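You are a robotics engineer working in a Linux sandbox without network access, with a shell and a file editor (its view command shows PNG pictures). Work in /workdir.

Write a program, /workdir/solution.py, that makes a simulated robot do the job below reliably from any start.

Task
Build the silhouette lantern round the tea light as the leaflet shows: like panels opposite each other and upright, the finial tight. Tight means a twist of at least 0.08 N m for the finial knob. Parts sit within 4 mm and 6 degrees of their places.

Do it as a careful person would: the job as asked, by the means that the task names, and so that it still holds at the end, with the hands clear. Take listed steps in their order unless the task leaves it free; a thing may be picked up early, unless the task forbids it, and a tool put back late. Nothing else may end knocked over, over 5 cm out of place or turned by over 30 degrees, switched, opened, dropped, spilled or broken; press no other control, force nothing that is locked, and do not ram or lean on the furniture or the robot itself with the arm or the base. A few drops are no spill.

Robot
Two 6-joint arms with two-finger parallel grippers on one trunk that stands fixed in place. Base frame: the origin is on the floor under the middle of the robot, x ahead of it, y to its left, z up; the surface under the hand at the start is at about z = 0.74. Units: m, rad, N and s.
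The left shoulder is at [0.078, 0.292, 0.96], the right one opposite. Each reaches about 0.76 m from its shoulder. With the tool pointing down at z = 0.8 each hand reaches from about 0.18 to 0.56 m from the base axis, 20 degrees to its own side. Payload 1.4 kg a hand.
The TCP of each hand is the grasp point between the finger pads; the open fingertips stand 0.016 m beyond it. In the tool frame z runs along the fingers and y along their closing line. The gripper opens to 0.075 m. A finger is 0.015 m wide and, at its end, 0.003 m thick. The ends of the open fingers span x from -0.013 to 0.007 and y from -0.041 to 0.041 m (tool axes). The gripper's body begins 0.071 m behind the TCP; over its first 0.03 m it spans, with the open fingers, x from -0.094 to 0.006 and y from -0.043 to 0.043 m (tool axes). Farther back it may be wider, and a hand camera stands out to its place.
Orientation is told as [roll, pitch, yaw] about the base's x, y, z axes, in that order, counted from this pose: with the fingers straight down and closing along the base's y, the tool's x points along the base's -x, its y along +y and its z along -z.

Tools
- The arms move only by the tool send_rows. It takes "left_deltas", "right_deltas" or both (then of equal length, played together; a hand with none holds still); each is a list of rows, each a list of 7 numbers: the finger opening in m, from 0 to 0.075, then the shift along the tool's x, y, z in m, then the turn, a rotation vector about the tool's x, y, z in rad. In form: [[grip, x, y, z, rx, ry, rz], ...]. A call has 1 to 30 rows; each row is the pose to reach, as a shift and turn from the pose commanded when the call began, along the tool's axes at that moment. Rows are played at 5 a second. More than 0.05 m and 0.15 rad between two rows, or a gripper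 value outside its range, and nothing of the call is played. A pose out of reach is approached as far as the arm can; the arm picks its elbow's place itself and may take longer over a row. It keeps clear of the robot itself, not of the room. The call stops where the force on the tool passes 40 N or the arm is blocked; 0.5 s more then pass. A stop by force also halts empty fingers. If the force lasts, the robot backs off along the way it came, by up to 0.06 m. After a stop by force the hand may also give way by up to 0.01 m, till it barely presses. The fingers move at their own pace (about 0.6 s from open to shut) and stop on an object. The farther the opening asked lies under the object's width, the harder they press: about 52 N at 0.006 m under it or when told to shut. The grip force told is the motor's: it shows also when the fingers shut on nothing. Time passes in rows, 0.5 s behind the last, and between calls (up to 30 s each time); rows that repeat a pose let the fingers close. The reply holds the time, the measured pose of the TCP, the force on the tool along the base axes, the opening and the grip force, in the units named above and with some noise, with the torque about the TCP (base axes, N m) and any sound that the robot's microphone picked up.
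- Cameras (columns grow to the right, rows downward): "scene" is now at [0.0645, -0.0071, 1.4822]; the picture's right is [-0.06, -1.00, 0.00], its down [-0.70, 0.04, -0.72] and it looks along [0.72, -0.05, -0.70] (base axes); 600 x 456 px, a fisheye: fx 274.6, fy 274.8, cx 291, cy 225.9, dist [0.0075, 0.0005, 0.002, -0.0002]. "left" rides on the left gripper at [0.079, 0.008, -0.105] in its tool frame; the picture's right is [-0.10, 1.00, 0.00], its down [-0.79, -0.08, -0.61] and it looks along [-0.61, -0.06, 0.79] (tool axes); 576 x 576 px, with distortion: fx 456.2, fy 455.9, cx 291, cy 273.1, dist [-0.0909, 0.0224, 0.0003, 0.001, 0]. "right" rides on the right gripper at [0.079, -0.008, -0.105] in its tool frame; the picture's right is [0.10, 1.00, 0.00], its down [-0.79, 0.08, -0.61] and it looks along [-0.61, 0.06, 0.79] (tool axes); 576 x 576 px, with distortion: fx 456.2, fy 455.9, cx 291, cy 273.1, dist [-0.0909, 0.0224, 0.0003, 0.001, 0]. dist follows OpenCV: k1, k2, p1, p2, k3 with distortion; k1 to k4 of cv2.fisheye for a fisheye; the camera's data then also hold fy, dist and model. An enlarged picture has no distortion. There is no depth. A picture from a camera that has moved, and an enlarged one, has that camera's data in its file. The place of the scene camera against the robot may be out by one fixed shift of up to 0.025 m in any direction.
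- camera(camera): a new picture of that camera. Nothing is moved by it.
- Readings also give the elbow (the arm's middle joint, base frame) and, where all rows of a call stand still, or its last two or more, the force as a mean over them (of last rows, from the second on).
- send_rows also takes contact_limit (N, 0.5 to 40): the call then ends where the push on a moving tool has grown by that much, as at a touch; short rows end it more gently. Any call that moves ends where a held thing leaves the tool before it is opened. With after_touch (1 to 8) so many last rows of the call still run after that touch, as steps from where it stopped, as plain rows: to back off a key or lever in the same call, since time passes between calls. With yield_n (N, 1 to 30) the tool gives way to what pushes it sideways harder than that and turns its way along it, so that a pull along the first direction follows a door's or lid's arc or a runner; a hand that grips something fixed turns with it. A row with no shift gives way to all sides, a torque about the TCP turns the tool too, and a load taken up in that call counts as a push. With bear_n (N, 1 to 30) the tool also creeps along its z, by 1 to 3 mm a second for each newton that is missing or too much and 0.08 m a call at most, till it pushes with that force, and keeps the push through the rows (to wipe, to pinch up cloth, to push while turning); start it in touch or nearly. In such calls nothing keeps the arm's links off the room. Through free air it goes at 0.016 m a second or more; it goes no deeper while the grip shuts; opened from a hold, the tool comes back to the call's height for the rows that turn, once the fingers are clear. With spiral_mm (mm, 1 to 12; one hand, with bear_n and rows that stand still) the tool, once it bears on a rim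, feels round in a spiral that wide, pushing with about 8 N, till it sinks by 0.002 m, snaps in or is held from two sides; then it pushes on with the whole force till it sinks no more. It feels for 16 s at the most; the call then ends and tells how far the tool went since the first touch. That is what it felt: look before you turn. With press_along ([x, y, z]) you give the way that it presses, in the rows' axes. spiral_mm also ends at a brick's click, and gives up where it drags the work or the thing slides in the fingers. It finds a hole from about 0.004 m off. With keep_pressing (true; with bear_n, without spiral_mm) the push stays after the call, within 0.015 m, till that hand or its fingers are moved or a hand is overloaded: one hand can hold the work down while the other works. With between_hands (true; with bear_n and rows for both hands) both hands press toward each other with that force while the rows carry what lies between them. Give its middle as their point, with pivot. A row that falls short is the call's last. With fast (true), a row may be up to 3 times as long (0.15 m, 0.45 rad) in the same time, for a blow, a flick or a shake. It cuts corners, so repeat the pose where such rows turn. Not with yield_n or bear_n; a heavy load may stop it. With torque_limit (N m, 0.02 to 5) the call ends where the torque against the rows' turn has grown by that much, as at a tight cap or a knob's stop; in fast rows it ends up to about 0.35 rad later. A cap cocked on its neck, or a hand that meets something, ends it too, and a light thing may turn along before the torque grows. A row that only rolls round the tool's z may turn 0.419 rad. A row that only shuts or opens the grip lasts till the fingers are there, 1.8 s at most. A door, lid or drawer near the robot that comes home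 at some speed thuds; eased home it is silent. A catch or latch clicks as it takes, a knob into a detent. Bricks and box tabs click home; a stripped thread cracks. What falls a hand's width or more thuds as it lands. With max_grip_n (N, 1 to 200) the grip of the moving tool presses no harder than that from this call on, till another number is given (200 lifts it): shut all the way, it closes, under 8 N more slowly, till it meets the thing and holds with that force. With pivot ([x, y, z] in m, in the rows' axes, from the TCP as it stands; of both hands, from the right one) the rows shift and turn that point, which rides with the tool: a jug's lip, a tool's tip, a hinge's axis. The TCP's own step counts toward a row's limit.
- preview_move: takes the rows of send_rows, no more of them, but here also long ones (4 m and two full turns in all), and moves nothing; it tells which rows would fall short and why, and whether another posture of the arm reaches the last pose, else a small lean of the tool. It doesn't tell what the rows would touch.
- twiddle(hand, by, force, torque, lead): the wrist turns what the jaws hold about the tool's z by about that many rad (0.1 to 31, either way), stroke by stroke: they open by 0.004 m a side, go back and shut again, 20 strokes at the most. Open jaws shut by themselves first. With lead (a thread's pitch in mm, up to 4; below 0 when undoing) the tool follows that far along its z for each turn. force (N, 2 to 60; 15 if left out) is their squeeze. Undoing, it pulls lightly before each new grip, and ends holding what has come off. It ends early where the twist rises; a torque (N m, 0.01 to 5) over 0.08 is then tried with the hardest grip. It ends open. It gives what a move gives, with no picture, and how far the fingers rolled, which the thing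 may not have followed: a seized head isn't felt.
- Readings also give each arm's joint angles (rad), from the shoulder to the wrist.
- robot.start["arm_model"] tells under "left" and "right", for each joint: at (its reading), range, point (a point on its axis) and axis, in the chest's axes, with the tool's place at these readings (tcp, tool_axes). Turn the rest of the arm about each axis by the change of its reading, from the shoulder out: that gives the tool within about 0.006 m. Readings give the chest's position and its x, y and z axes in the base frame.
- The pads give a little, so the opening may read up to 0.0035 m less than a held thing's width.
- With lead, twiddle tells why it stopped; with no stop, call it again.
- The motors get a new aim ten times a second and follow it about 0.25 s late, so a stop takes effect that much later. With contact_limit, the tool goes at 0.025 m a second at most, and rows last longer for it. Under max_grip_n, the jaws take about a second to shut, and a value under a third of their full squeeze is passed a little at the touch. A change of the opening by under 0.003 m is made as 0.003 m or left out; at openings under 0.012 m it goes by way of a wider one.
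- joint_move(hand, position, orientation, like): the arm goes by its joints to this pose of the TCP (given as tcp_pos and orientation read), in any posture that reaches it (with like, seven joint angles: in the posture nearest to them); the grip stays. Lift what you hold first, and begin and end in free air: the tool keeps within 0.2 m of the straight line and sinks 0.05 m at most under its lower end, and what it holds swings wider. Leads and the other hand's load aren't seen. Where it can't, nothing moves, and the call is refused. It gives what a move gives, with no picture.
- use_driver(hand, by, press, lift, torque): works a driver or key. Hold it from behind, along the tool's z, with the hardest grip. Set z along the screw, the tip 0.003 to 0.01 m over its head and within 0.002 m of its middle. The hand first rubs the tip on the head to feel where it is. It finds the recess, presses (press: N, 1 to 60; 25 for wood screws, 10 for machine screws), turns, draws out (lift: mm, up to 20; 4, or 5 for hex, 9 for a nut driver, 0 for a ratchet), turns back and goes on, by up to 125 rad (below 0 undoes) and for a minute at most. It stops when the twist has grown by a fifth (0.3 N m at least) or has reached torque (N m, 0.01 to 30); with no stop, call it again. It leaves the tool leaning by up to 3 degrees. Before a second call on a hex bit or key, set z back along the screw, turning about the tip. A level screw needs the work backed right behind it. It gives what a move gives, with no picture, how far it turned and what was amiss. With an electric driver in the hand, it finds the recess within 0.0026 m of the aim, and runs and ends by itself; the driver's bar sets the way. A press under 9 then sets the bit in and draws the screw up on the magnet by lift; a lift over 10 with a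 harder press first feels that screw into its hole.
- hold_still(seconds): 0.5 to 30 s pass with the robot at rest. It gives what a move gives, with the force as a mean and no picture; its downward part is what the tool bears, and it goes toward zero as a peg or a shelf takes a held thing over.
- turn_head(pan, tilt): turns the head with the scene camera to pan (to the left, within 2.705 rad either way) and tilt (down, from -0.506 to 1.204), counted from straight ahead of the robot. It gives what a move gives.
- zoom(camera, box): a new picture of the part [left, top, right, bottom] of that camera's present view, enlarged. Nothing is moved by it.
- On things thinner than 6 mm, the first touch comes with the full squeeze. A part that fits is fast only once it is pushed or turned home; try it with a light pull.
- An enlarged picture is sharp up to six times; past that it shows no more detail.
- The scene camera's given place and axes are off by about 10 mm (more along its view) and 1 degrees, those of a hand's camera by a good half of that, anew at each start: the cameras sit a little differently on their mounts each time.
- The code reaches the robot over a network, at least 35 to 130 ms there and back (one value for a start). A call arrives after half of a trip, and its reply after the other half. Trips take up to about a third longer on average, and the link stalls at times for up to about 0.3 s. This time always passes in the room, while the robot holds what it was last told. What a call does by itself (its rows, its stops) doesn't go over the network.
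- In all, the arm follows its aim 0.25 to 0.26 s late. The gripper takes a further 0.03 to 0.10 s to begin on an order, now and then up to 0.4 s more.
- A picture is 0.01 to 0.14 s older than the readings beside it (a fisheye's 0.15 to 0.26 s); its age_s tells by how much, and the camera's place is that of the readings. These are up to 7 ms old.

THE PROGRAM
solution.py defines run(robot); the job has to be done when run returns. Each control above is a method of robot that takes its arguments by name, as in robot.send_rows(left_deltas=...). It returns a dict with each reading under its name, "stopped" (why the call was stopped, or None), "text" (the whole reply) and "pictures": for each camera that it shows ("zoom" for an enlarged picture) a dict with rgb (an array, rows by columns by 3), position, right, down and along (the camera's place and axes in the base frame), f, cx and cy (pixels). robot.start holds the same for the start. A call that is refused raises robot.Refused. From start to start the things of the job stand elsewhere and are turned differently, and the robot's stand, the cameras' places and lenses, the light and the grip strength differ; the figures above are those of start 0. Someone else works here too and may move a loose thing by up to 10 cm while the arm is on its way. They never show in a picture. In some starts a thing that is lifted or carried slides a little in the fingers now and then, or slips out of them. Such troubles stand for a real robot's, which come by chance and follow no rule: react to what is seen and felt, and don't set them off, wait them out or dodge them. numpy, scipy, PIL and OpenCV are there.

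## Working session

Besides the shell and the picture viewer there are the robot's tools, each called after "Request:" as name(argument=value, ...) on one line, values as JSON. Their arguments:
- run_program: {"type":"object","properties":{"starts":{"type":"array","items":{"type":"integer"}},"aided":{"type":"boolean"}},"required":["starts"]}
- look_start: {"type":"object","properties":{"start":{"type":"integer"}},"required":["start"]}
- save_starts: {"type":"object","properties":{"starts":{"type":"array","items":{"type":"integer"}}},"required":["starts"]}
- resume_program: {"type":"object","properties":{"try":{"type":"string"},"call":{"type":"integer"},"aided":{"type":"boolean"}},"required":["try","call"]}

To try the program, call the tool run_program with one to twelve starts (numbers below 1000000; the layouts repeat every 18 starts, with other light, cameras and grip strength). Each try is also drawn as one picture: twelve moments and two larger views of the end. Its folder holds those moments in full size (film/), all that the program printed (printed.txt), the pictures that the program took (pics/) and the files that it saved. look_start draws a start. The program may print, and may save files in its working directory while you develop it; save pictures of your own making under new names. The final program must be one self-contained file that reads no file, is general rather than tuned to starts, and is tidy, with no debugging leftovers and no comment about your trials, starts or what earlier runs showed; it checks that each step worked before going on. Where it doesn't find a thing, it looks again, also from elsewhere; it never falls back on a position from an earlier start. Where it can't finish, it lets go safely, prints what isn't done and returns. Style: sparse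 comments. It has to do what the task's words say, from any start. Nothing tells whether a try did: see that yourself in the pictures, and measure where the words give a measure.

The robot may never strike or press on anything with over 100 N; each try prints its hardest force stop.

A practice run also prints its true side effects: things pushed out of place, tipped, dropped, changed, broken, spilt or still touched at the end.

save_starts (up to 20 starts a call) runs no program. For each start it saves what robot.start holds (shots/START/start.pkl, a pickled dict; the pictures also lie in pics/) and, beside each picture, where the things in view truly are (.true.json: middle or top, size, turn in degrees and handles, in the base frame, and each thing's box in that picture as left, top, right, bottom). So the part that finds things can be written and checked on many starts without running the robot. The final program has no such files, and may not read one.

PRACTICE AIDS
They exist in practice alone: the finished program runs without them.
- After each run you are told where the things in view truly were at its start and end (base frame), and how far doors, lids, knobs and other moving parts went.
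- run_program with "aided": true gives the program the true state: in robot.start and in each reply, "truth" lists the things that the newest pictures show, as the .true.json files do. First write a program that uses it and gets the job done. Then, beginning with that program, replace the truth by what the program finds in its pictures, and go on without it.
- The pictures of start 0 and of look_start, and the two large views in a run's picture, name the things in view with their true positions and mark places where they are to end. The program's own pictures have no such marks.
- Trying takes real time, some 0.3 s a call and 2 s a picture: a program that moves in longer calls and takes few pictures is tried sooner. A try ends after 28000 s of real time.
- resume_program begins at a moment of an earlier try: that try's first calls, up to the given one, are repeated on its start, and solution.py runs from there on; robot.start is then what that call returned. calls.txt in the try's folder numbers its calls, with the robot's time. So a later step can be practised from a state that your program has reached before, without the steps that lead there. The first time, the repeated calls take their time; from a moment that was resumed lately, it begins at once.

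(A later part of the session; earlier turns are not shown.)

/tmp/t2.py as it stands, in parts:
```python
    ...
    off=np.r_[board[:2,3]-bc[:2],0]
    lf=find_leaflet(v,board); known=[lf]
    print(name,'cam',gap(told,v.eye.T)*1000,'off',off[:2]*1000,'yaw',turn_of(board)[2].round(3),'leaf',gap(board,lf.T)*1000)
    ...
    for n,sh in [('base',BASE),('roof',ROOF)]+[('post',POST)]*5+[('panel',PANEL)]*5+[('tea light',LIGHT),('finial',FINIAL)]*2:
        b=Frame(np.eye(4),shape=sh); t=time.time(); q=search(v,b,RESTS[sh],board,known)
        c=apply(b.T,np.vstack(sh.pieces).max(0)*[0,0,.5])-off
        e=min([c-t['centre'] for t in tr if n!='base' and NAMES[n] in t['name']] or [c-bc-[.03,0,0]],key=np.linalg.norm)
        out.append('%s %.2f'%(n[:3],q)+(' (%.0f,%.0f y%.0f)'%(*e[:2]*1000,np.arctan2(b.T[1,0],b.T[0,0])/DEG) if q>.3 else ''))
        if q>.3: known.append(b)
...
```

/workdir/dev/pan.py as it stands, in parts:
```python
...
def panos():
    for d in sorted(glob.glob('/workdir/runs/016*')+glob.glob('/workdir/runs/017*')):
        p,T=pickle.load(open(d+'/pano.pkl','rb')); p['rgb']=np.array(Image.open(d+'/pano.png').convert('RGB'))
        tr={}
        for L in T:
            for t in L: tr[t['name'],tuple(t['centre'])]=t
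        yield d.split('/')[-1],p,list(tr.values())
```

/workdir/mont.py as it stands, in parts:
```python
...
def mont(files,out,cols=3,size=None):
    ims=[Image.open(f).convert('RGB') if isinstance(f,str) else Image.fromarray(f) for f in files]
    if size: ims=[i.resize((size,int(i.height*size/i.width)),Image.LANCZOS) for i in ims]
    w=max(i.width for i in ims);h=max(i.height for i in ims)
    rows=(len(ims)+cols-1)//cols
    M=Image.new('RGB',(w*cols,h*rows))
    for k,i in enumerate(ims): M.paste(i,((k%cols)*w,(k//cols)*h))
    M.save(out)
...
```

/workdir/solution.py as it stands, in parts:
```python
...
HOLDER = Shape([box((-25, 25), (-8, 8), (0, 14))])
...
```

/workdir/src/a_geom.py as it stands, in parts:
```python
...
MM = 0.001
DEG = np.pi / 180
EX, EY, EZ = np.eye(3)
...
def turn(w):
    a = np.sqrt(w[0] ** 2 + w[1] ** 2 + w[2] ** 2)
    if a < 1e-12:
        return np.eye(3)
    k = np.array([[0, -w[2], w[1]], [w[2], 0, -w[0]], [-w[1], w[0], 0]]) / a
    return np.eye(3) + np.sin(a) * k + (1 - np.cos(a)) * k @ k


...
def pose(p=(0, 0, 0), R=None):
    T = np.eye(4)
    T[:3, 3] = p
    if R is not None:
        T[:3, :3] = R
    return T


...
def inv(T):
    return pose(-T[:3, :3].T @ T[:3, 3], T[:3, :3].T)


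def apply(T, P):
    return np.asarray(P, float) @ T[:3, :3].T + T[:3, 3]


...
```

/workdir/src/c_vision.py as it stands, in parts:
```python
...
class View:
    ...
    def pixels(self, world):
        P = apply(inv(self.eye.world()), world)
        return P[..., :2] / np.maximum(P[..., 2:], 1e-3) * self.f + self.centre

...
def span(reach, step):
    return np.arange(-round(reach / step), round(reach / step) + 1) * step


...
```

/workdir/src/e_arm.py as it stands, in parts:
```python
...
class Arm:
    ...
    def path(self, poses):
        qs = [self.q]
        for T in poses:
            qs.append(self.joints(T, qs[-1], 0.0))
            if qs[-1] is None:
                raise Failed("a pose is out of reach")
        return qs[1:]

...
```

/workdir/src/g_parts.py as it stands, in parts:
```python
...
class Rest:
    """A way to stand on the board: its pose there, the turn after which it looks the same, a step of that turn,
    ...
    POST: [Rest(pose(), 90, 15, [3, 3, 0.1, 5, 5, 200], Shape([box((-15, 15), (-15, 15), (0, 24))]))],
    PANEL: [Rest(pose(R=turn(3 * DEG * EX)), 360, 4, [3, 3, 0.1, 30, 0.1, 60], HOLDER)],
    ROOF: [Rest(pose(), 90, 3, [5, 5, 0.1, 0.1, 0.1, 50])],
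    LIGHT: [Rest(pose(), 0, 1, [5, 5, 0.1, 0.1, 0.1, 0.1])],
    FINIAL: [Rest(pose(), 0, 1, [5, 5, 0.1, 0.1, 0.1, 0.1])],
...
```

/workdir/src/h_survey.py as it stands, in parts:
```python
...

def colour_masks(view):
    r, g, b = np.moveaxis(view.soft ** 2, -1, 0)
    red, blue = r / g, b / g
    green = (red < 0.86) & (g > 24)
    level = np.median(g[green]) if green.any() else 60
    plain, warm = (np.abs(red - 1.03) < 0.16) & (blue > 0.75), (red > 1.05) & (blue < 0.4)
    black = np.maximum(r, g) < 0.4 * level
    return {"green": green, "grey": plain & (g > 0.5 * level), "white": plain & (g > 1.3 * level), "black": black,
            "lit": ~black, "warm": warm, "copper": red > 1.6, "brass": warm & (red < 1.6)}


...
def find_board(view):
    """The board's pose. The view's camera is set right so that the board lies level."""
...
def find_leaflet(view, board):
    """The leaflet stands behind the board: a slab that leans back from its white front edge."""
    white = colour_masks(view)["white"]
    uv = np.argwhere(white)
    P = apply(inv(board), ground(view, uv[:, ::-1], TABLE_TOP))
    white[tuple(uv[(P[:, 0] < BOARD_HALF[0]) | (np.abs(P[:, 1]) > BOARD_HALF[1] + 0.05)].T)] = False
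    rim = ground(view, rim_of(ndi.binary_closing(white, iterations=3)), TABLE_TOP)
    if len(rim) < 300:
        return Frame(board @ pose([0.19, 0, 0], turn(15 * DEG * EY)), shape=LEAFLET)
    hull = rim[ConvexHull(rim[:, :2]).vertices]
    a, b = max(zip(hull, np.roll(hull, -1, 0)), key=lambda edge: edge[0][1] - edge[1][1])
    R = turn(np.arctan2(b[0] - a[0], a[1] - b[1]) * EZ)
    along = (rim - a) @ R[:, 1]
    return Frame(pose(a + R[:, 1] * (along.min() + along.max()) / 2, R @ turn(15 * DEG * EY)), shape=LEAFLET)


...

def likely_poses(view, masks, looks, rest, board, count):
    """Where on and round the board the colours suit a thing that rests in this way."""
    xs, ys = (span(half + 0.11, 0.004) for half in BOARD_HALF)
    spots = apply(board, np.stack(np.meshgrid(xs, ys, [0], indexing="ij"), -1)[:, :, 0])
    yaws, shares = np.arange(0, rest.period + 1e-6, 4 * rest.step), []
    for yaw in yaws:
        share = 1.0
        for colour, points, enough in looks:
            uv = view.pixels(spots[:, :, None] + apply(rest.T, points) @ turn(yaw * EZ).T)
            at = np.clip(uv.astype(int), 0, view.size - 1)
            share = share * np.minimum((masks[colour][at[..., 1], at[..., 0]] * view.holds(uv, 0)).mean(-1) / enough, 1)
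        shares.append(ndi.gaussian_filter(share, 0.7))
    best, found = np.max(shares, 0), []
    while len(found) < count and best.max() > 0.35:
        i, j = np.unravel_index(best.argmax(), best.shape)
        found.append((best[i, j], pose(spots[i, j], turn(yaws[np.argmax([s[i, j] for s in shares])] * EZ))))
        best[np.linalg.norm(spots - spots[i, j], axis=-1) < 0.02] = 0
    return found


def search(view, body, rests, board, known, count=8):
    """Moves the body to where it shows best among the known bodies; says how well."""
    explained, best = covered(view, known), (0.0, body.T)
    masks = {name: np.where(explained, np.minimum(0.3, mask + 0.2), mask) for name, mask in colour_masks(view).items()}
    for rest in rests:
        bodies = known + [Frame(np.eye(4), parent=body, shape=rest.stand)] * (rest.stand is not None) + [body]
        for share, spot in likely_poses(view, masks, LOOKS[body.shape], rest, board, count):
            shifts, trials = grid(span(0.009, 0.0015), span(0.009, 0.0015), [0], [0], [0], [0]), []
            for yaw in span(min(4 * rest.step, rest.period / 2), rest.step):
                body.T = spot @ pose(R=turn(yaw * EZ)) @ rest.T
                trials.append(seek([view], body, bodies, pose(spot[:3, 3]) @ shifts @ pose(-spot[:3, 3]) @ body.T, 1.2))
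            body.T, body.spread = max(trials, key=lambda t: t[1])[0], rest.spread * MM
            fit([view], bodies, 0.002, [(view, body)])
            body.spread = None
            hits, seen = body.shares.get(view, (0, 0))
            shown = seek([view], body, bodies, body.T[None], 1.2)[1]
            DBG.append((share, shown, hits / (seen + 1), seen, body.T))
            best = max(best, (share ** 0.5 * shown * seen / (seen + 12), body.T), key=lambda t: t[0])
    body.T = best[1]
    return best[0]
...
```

View /tmp/a.png

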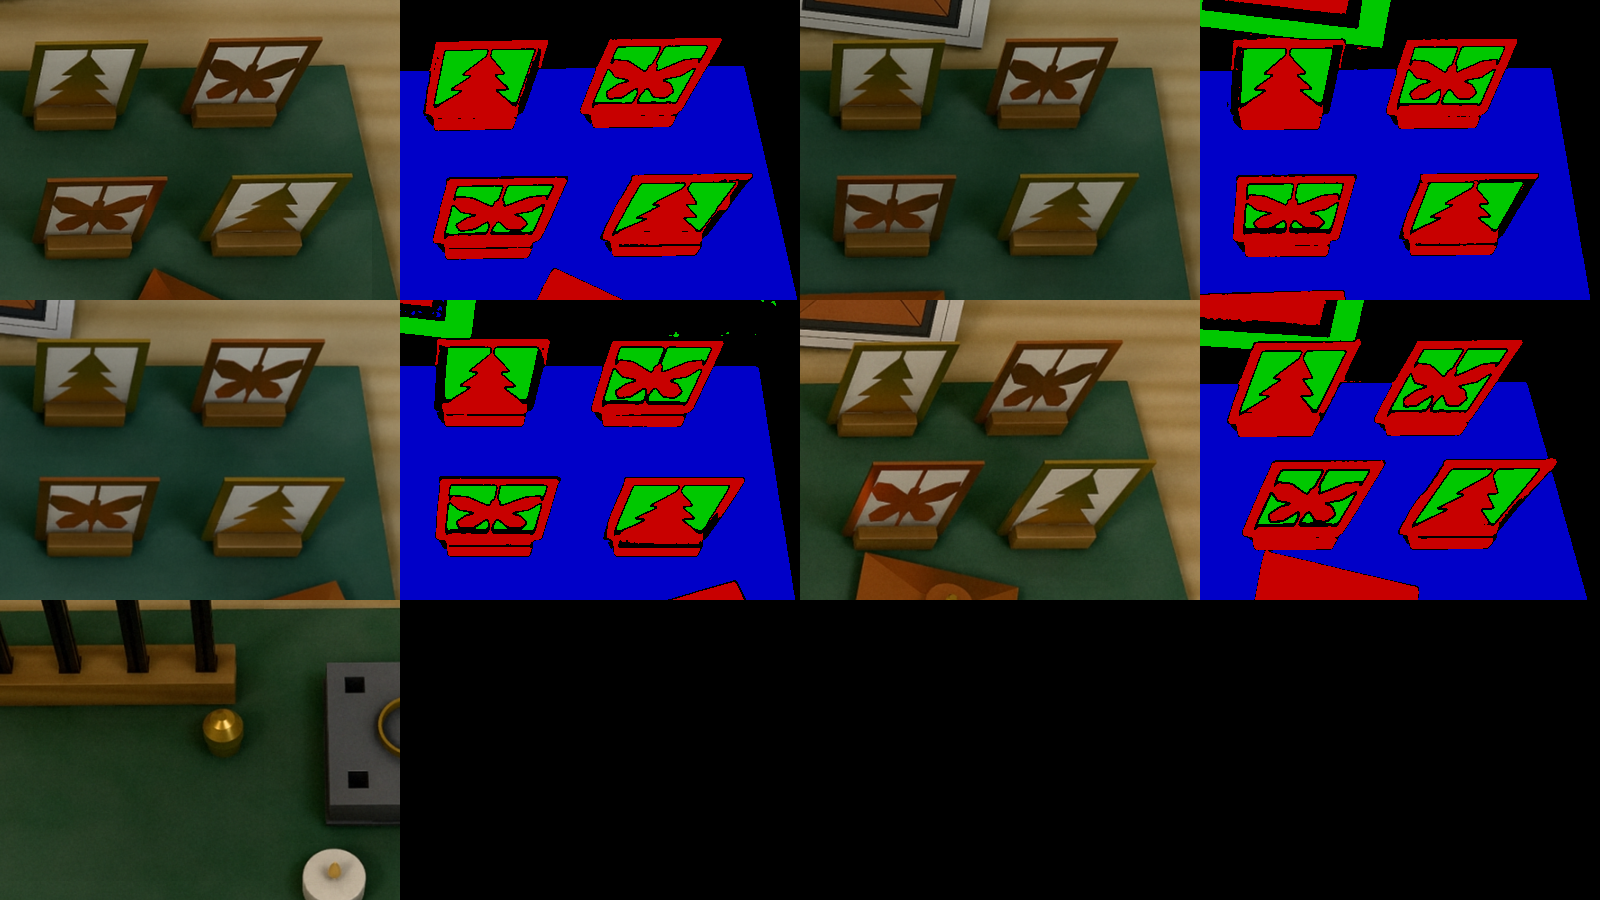

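```bash
cd /workdir && python3 - <<'EOF'
s=open('src/h_survey.py').read()
s=s.replace("def colour_masks(view):","@lru_cache(1)\ndef colour_masks(view):")
s=s.replace("(red > 1.05) & (blue < 0.4)","(red > 0.8) & (blue < 0.4)").replace('"brass": warm & (red < 1.6)','"brass": warm & (np.abs(red - 1.32) < 0.3)')
s=s.replace('white = colour_masks(view)["white"]','white = colour_masks(view)["white"].copy()')
s=s.replace("span(min(4 * rest.step, rest.period / 2), rest.step)","span(min(6 * rest.step, rest.period / 2), rest.step)")
s=s.replace("(share ** 0.5 * shown * seen / (seen + 12), body.T)","(share ** 0.5 * (shown * seen + hits) / (2 * seen + 24), body.T)")
open('src/h_survey.py','w').write(s)
s=open('src/g_parts.py').read()
s=s.replace("LIGHT: [Rest(pose(), 0, 1, [5, 5, 0.1, 0.1, 0.1, 0.1])],","LIGHT: [Rest(pose(), 0, 1, [5, 5, 0.1, 0.1, 0.1, 0.1]),\n            Rest(pose(-2 * MM * EZ, turn(25 * DEG * EY)), 360, 15, [5, 5, 0.1, 50, 50, 0.1])],")
open('src/g_parts.py','w').write(s)
s=open('/tmp/t2.py').read()
s=s.replace("q>.3","q>.42").replace("y%.0f)'%(*e[:2]*1000,","t%.0f y%.0f)'%(*e[:2]*1000,np.arccos(b.T[2,2])/DEG,")
open('/tmp/t2.py','w').write(s)
EOF
(python3 /tmp/t2.py 18 21 22 23 28 30 > /tmp/o1 &  python3 /tmp/t2.py 19 25 29 20 31 32; wait; cat /tmp/o1) | grep -v cam | sed 's/ t[0-9] / /g'
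```

```text
    bas 0.81 (1,-1 y-0) | roo 0.63 (-0,-2 y5) | pos 0.71 (1,1 y2) | pos 0.69 (1,1 y91) | pos 0.67 (1,1 y0) | pos 0.65 (1,1 y1) | pos 0.22 | pan 0.68 (1,-2 y90) | pan 0.67 (1,-2 y-90) | pan 0.62 (1,-2 y-90) | pan 0.62 (0,-2 y-90) | pan 0.15 | tea 0.56 (-0,-1 y-0) | fin 0.65 (-1,-1 y0) | tea 0.31 | fin 0.28  t=24
    bas 0.80 (0,-0 y-0) | roo 0.59 (-1,-1 y66) | pos 0.69 (1,1 y2) | pos 0.68 (1,1 y2) | pos 0.67 (1,2 y1) | pos 0.65 (1,1 y1) | pos 0.32 | pan 0.66 (0,-1 y-90) | pan 0.63 (1,-1 y-91) | pan 0.51 (0,-2 y-90) | pan 0.62 (-0,-1 y-90) | pan 0.00 | tea 0.55 (-1,0 y-0) | fin 0.60 (1,1 y-0) | tea 0.25 | fin 0.26  t=22
    bas 0.82 (0,-0 y0) | roo 0.69 (0,-1 y85) | pos 0.71 (0,2 y2) | pos 0.70 (0,1 y1) | pos 0.70 (1,1 y-0) | pos 0.68 (1,1 y-0) | pos 0.12 | pan 0.62 (1,-2 y-90) | pan 0.58 (1,-1 y-90) | pan 0.57 (1,-1 y-90) | pan 0.39 | pan 0.39 | tea 0.46 (2,1 t25 y0) | fin 0.60 (1,2 y0) | tea 0.27 | fin 0.34  t=26
    bas 0.86 (-0,1 y-0) | roo 0.59 (0,-1 y4) | pos 0.71 (-1,2 y2) | pos 0.71 (-1,2 y91) | pos 0.69 (-0,2 y0) | pos 0.63 (-1,2 y2) | pos 0.13 | pan 0.66 (1,-0 y-90) | pan 0.63 (1,-1 y-90) | pan 0.61 (0,-1 y-90) | pan 0.58 (0,-0 y-90) | pan 0.00 | tea 0.59 (-1,1 y-0) | fin 0.38 | tea 0.27 | fin 0.38  t=25
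    bas 0.84 (0,-1 y0) | roo 0.69 (-0,-1 y0) | pos 0.69 (0,1 y90) | pos 0.65 (0,1 y3) | pos 0.51 (-4,-1 y93) | pos 0.49 (-3,-0 y91) | pos 0.14 | pan 0.63 (0,-1 y-90) | pan 0.62 (1,-2 y-90) | pan 0.60 (0,-2 y-89) | pan 0.31 | pan 0.31 | tea 0.60 (-1,-1 y-0) | fin 0.41 | tea 0.26 | fin 0.41  t=27
    bas 0.84 (0,-0 y-0) | roo 0.68 (-1,-1 y-0) | pos 0.70 (1,1 y1) | pos 0.70 (2,1 y89) | pos 0.67 (2,1 y-1) | pos 0.67 (1,1 y0) | pos 0.11 | pan 0.67 (1,-2 y90) | pan 0.65 (-0,-2 y-90) | pan 0.63 (1,-2 y-90) | pan 0.62 (-0,-1 y-90) | pan 0.00 | tea 0.56 (0,1 y-0) | fin 0.65 (1,1 y-0) | tea 0.29 | fin 0.23  t=24
    bas 0.84 (0,0 y0) | roo 0.67 (1,0 y60) | pos 0.69 (-0,2 y-1) | pos 0.69 (0,2 y91) | pos 0.68 (-0,2 y-0) | pos 0.67 (-1,1 y90) | pos 0.11 | pan 0.68 (1,1 y-90) | pan 0.66 (1,1 y-90) | pan 0.60 (1,0 y90) | pan 0.59 (2,1 y-90) | pan 0.00 | tea 0.59 (-1,2 y-0) | fin 0.62 (-1,1 y-0) | tea 0.27 | fin 0.28  t=25
    bas 0.82 (0,-0 y0) | roo 0.67 (1,0 y1) | pos 0.71 (-0,1 y89) | pos 0.69 (-0,1 y89) | pos 0.69 (-0,1 y90) | pos 0.69 (-0,1 y-0) | pos 0.26 | pan 0.68 (1,1 y90) | pan 0.68 (1,0 y-90) | pan 0.67 (2,1 y-90) | pan 0.60 (1,0 y-90) | pan 0.00 | tea 0.56 (-1,2 y-0) | fin 0.62 (-0,1 y-0) | tea 0.27 | fin 0.26  t=23
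    bas 0.84 (0,-0 y-0) | roo 0.69 (-0,0 y-0) | pos 0.71 (1,1 y1) | pos 0.69 (1,1 y-0) | pos 0.68 (0,0 y-0) | pos 0.65 (1,1 y2) | pos 0.22 | pan 0.63 (0,-0 y-90) | pan 0.62 (0,-1 y-90) | pan 0.60 (-0,-0 y-90) | pan 0.59 (-0,-0 y-90) | pan 0.00 | tea 0.53 (1,1 y0) | fin 0.61 (0,2 y-0) | tea 0.27 | fin 0.26  t=24
    bas 0.81 (1,-2 y-0) | roo 0.68 (-0,-2 y17) | pos 0.71 (1,-1 y90) | pos 0.70 (1,-0 y-0) | pos 0.70 (2,1 y90) | pos 0.70 (2,0 y90) | pos 0.11 | pan 0.66 (2,-2 y-90) | pan 0.63 (0,-2 y-90) | pan 0.62 (1,-2 y-90) | pan 0.62 (1,-3 y-90) | pan 0.00 | tea 0.58 (1,1 y-0) | fin 0.64 (0,-0 y0) | tea 0.32 | fin 0.26  t=25
    bas 0.87 (0,-0 y-0) | roo 0.60 (-0,-0 y5) | pos 0.70 (1,2 y91) | pos 0.68 (1,1 y0) | pos 0.68 (1,2 y1) | pos 0.67 (1,1 y0) | pos 0.35 | pan 0.65 (1,-0 y-90) | pan 0.61 (0,-0 y-90) | pan 0.61 (0,-1 y-90) | pan 0.59 (1,-1 y-90) | pan 0.00 | tea 0.58 (-1,2 y-0) | fin 0.63 (2,3 y-0) | tea 0.26 | fin 0.24  t=25
    bas 0.85 (-0,0 y-0) | roo 0.69 (-0,0 y74) | pos 0.70 (0,2 y91) | pos 0.70 (0,2 y1) | pos 0.68 (0,2 y90) | pos 0.68 (-0,2 y92) | pos 0.00 | pan 0.61 (-0,-0 y-90) | pan 0.61 (0,-1 y90) | pan 0.60 (1,-1 y-90) | pan 0.38 | pan 0.38 | tea 0.58 (-1,1 y-0) | fin 0.31 | tea 0.28 | fin 0.31  t=25
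```

```bash
cd /workdir && python3 - <<'EOF'
s=open('src/h_survey.py').read()
a=s.index("    best, found = np.max(shares, 0), []"); b=s.index("def search(")
s=s[:a]+'''    shares, found = np.array(shares), []
    while len(found) < count and shares.max() > 0.35:
        k, i, j = np.unravel_index(shares.argmax(), shares.shape)
        found.append((shares[k, i, j], pose(spots[i, j], turn(yaws[k] * EZ))))
        shares[max(k - 1, 0):k + 2, np.linalg.norm(spots - spots[i, j], axis=-1) < 0.014] = 0
    return found


'''+s[b:]
s=s.replace("known, count=8)","known, count=10)").replace("np.arange(0, rest.period + 1e-6, 4 * rest.step)","np.arange(0, max(rest.period, 1e-6), 3 * rest.step)").replace("min(6 * rest.step, rest.period / 2)","min(4 * rest.step, rest.period / 2)")
open('src/h_survey.py','w').write(s)
s=open('src/g_parts.py').read()
s=s.replace("Rest(pose(R=turn(3 * DEG * EX)), 360, 4, [3, 3, 0.1, 30, 0.1, 60], HOLDER)","Rest(pose(R=turn(a * DEG * EX)), 180, 3, [3, 3, 0.1, 30, 0.1, 60], HOLDER) for a in (3, -3)")
open('src/g_parts.py','w').write(s)
EOF
(python3 /tmp/t2.py 18 21 22 23 28 30 > /tmp/o1 &  python3 /tmp/t2.py 19 25 29 20 31 32; wait; cat /tmp/o1) | grep -v cam | sed 's/ t[0-9] / /g; s/ y[-0-9]*)/)/g; s/ | /|/g'
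```

```text
    bas 0.81 (1,-1)|roo 0.66 (-0,-2)|pos 0.71 (1,1)|pos 0.69 (1,1)|pos 0.67 (1,1)|pos 0.65 (1,1)|pos 0.19|pan 0.67 (1,-2)|pan 0.67 (0,-2)|pan 0.61 (1,-2)|pan 0.59 (0,-2)|pan 0.14|tea 0.56 (-0,-1)|fin 0.65 (-1,-1)|tea 0.28|fin 0.29  t=38
    bas 0.80 (0,-0)|roo 0.62 (-1,-1)|pos 0.69 (1,1)|pos 0.68 (1,1)|pos 0.68 (1,2)|pos 0.65 (1,1)|pos 0.33|pan 0.66 (0,-1)|pan 0.65 (1,-1)|pan 0.61 (-0,-1)|pan 0.53 (1,-2)|pan 0.00|tea 0.55 (-1,0)|fin 0.60 (1,1)|tea 0.27|fin 0.24  t=35
    bas 0.82 (0,-0)|roo 0.67 (0,-1)|pos 0.71 (1,1)|pos 0.71 (0,2)|pos 0.71 (0,1)|pos 0.70 (1,1)|pos 0.12|pan 0.59 (1,-1)|pan 0.58 (1,-1)|pan 0.58 (1,-2)|pan 0.58 (1,-2)|pan 0.00|tea 0.33|fin 0.60 (1,2)|tea 0.33|fin 0.27  t=35
    bas 0.86 (-0,1)|roo 0.59 (0,-1)|pos 0.71 (-1,2)|pos 0.71 (-1,2)|pos 0.69 (-0,2)|pos 0.63 (-1,2)|pos 0.11|pan 0.70 (1,-0)|pan 0.62 (1,-1)|pan 0.60 (0,-0)|pan 0.58 (0,-1)|pan 0.00|tea 0.59 (-1,1)|fin 0.38|tea 0.26|fin 0.38  t=38
    bas 0.84 (0,-1)|roo 0.69 (-0,-1)|pos 0.69 (0,1)|pos 0.65 (0,1)|pos 0.50 (-3,-0)|pos 0.14|pos 0.14|pan 0.64 (1,-2)|pan 0.63 (0,-2)|pan 0.59 (1,-1)|pan 0.59 (0,-2)|pan 0.00|tea 0.60 (-1,-1)|fin 0.41|tea 0.30|fin 0.41  t=37
    bas 0.84 (0,-0)|roo 0.68 (-1,-1)|pos 0.70 (1,1)|pos 0.69 (2,1)|pos 0.67 (2,1)|pos 0.67 (1,1)|pos 0.12|pan 0.66 (1,-2)|pan 0.63 (-0,-1)|pan 0.62 (-0,-2)|pan 0.60 (1,-2)|pan 0.00|tea 0.56 (0,1)|fin 0.65 (1,1)|tea 0.29|fin 0.39  t=37
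    bas 0.84 (0,0)|roo 0.66 (1,0)|pos 0.69 (-0,2)|pos 0.69 (0,2)|pos 0.68 (-0,2)|pos 0.67 (-1,1)|pos 0.11|pan 0.69 (1,1)|pan 0.66 (0,1)|pan 0.62 (2,1)|pan 0.60 (1,1)|pan 0.00|tea 0.59 (-1,2)|fin 0.62 (-1,1)|tea 0.27|fin 0.28  t=38
    bas 0.82 (0,-0)|roo 0.67 (1,0)|pos 0.71 (-0,1)|pos 0.70 (-0,1)|pos 0.69 (-0,1)|pos 0.69 (-0,1)|pos 0.26|pan 0.71 (1,1)|pan 0.67 (1,0)|pan 0.66 (1,1)|pan 0.61 (1,0)|pan 0.00|tea 0.56 (-1,2)|fin 0.62 (-0,1)|tea 0.27|fin 0.28  t=37
    bas 0.84 (0,-0)|roo 0.69 (-0,0)|pos 0.71 (1,1)|pos 0.70 (0,0)|pos 0.69 (1,1)|pos 0.65 (1,1)|pos 0.22|pan 0.66 (0,-0)|pan 0.63 (0,-1)|pan 0.59 (-0,-0)|pan 0.57 (-0,-0)|pan 0.00|tea 0.53 (1,1)|fin 0.61 (0,2)|tea 0.37|fin 0.25  t=35
    bas 0.81 (1,-2)|roo 0.71 (-0,-2)|pos 0.71 (1,-1)|pos 0.70 (1,-0)|pos 0.69 (2,1)|pos 0.69 (2,0)|pos 0.11|pan 0.67 (2,-2)|pan 0.66 (1,-2)|pan 0.66 (0,-2)|pan 0.62 (0,-2)|pan 0.00|tea 0.58 (1,1)|fin 0.64 (0,-0)|tea 0.31|fin 0.27  t=38
    bas 0.87 (0,-0)|roo 0.61 (-0,-0)|pos 0.70 (1,2)|pos 0.69 (1,1)|pos 0.68 (1,1)|pos 0.68 (1,2)|pos 0.35|pan 0.65 (1,-0)|pan 0.60 (0,-0)|pan 0.59 (1,-1)|pan 0.57 (-0,-1)|pan 0.00|tea 0.58 (-1,2)|fin 0.63 (2,3)|tea 0.28|fin 0.24  t=37
    bas 0.85 (-0,0)|roo 0.69 (-0,0)|pos 0.70 (0,2)|pos 0.70 (0,2)|pos 0.69 (0,2)|pos 0.68 (-0,2)|pos 0.00|pan 0.62 (-0,-0)|pan 0.61 (0,-1)|pan 0.60 (1,-1)|pan 0.58 (1,-1)|pan 0.00|tea 0.58 (-1,1)|fin 0.64 (1,1)|tea 0.24|fin 0.25  t=35
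```

```bash
cd /workdir && python3 - <<'EOF'
s=open('src/h_survey.py').read()
s=s.replace('''def likely_poses(view, masks, looks, rest, board, count):
    """Where on and round the board the colours suit a thing that rests in this way."""
    xs, ys = (span(half + 0.11, 0.004) for half in BOARD_HALF)
    spots = apply(board, np.stack(np.meshgrid(xs, ys, [0], indexing="ij"), -1)[:, :, 0])
''','''def likely_poses(view, masks, looks, rest, area, count):
    """Where on and round the board the colours suit a thing that rests in this way."""
    board, leaflet = area
    xs, ys = (span(half + 0.11, 0.004) for half in BOARD_HALF)
    spots = apply(board, np.stack(np.meshgrid(xs, ys, [0], indexing="ij"), -1)[:, :, 0])
    behind = apply(inv(leaflet), spots)
''').replace("        share = 1.0\n","        share = (behind[..., 0] < -0.01) | (np.abs(behind[..., 1]) > 0.24)\n")
s=s.replace("def search(view, body, rests, board, known, count=10):","def search(view, body, rests, area, known, count=10):").replace("rest, board, count):\n            shifts","rest, area, count):\n            shifts")
open('src/h_survey.py','w').write(s)
s=open('/tmp/t2.py').read()
s=s.replace("known=[lf]","known=[]").replace("RESTS[sh],board,known","RESTS[sh],(board,lf.T),known")
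open('/tmp/t2.py','w').write(s)
EOF
(python3 /tmp/t2.py 30 > /tmp/o1 &  D=tea python3 /tmp/t2.py 25; wait; cat /tmp/o1) | grep -v cam | sed 's/ t[0-9] / /g; s/ y[-0-9]*)/)/g; s/ | /|/g'
cat > /tmp/t3.py <<'EOF'
import sys; sys.path.insert(0,'/workdir')
from dev.pan import *
ims=[]
for name,p,tr in panos():
    if name[-2:] not in ('25',): continue
    v=View(p); board=find_board(v); M=colour_masks(v)
    f=[t for t in tr if 'tea' in t['name']][0]; c=v.pixels(np.array(f['centre'])+[-.006,.01,0]).astype(int)
    im=np.stack([M['grey'],M['white'],M['black']],-1).astype(np.uint8)*200
    ims+=[a[max(c[1]-60,0):c[1]+60,c[0]-60:c[0]+60] for a in (v.rgb,im)]
mont(ims,'/tmp/a.png',2,480)
EOF
python3 /tmp/t3.py
```

```text
   tea light [(0.62, 0.6, 0.58, 56.0, 157.91, 246.29), (0.63, 0.58, 0.68, 125.0, 154.86, 246.09), (0.63, 0.58, 0.68, 125.0, 154.87, 246.09)]
   tea light [(0.65, 0.4, 0.36, 106.0, 170.16, -167.31), (0.66, 0.36, 0.31, 156.0, 181.76, 108.34), (0.64, 0.33, 0.28, 155.0, 186.74, 75.01)]
    bas 0.82 (0,-0)|roo 0.67 (0,-1)|pos 0.71 (1,1)|pos 0.71 (0,2)|pos 0.71 (0,1)|pos 0.70 (1,1)|pos 0.12|pan 0.61 (1,-1)|pan 0.60 (1,-1)|pan 0.58 (1,-1)|pan 0.58 (1,-2)|pan 0.00|tea 0.46 (2,1 t25)|fin 0.60 (1,2)|tea 0.27|fin 0.27  t=36
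    bas 0.85 (-0,0)|roo 0.69 (-0,0)|pos 0.70 (0,2)|pos 0.70 (0,2)|pos 0.69 (0,2)|pos 0.68 (-0,2)|pos 0.00|pan 0.65 (1,-1)|pan 0.62 (-0,-0)|pan 0.61 (0,-1)|pan 0.60 (1,-1)|pan 0.22|tea 0.58 (-1,1)|fin 0.64 (1,1)|tea 0.26|fin 0.25  t=36
```

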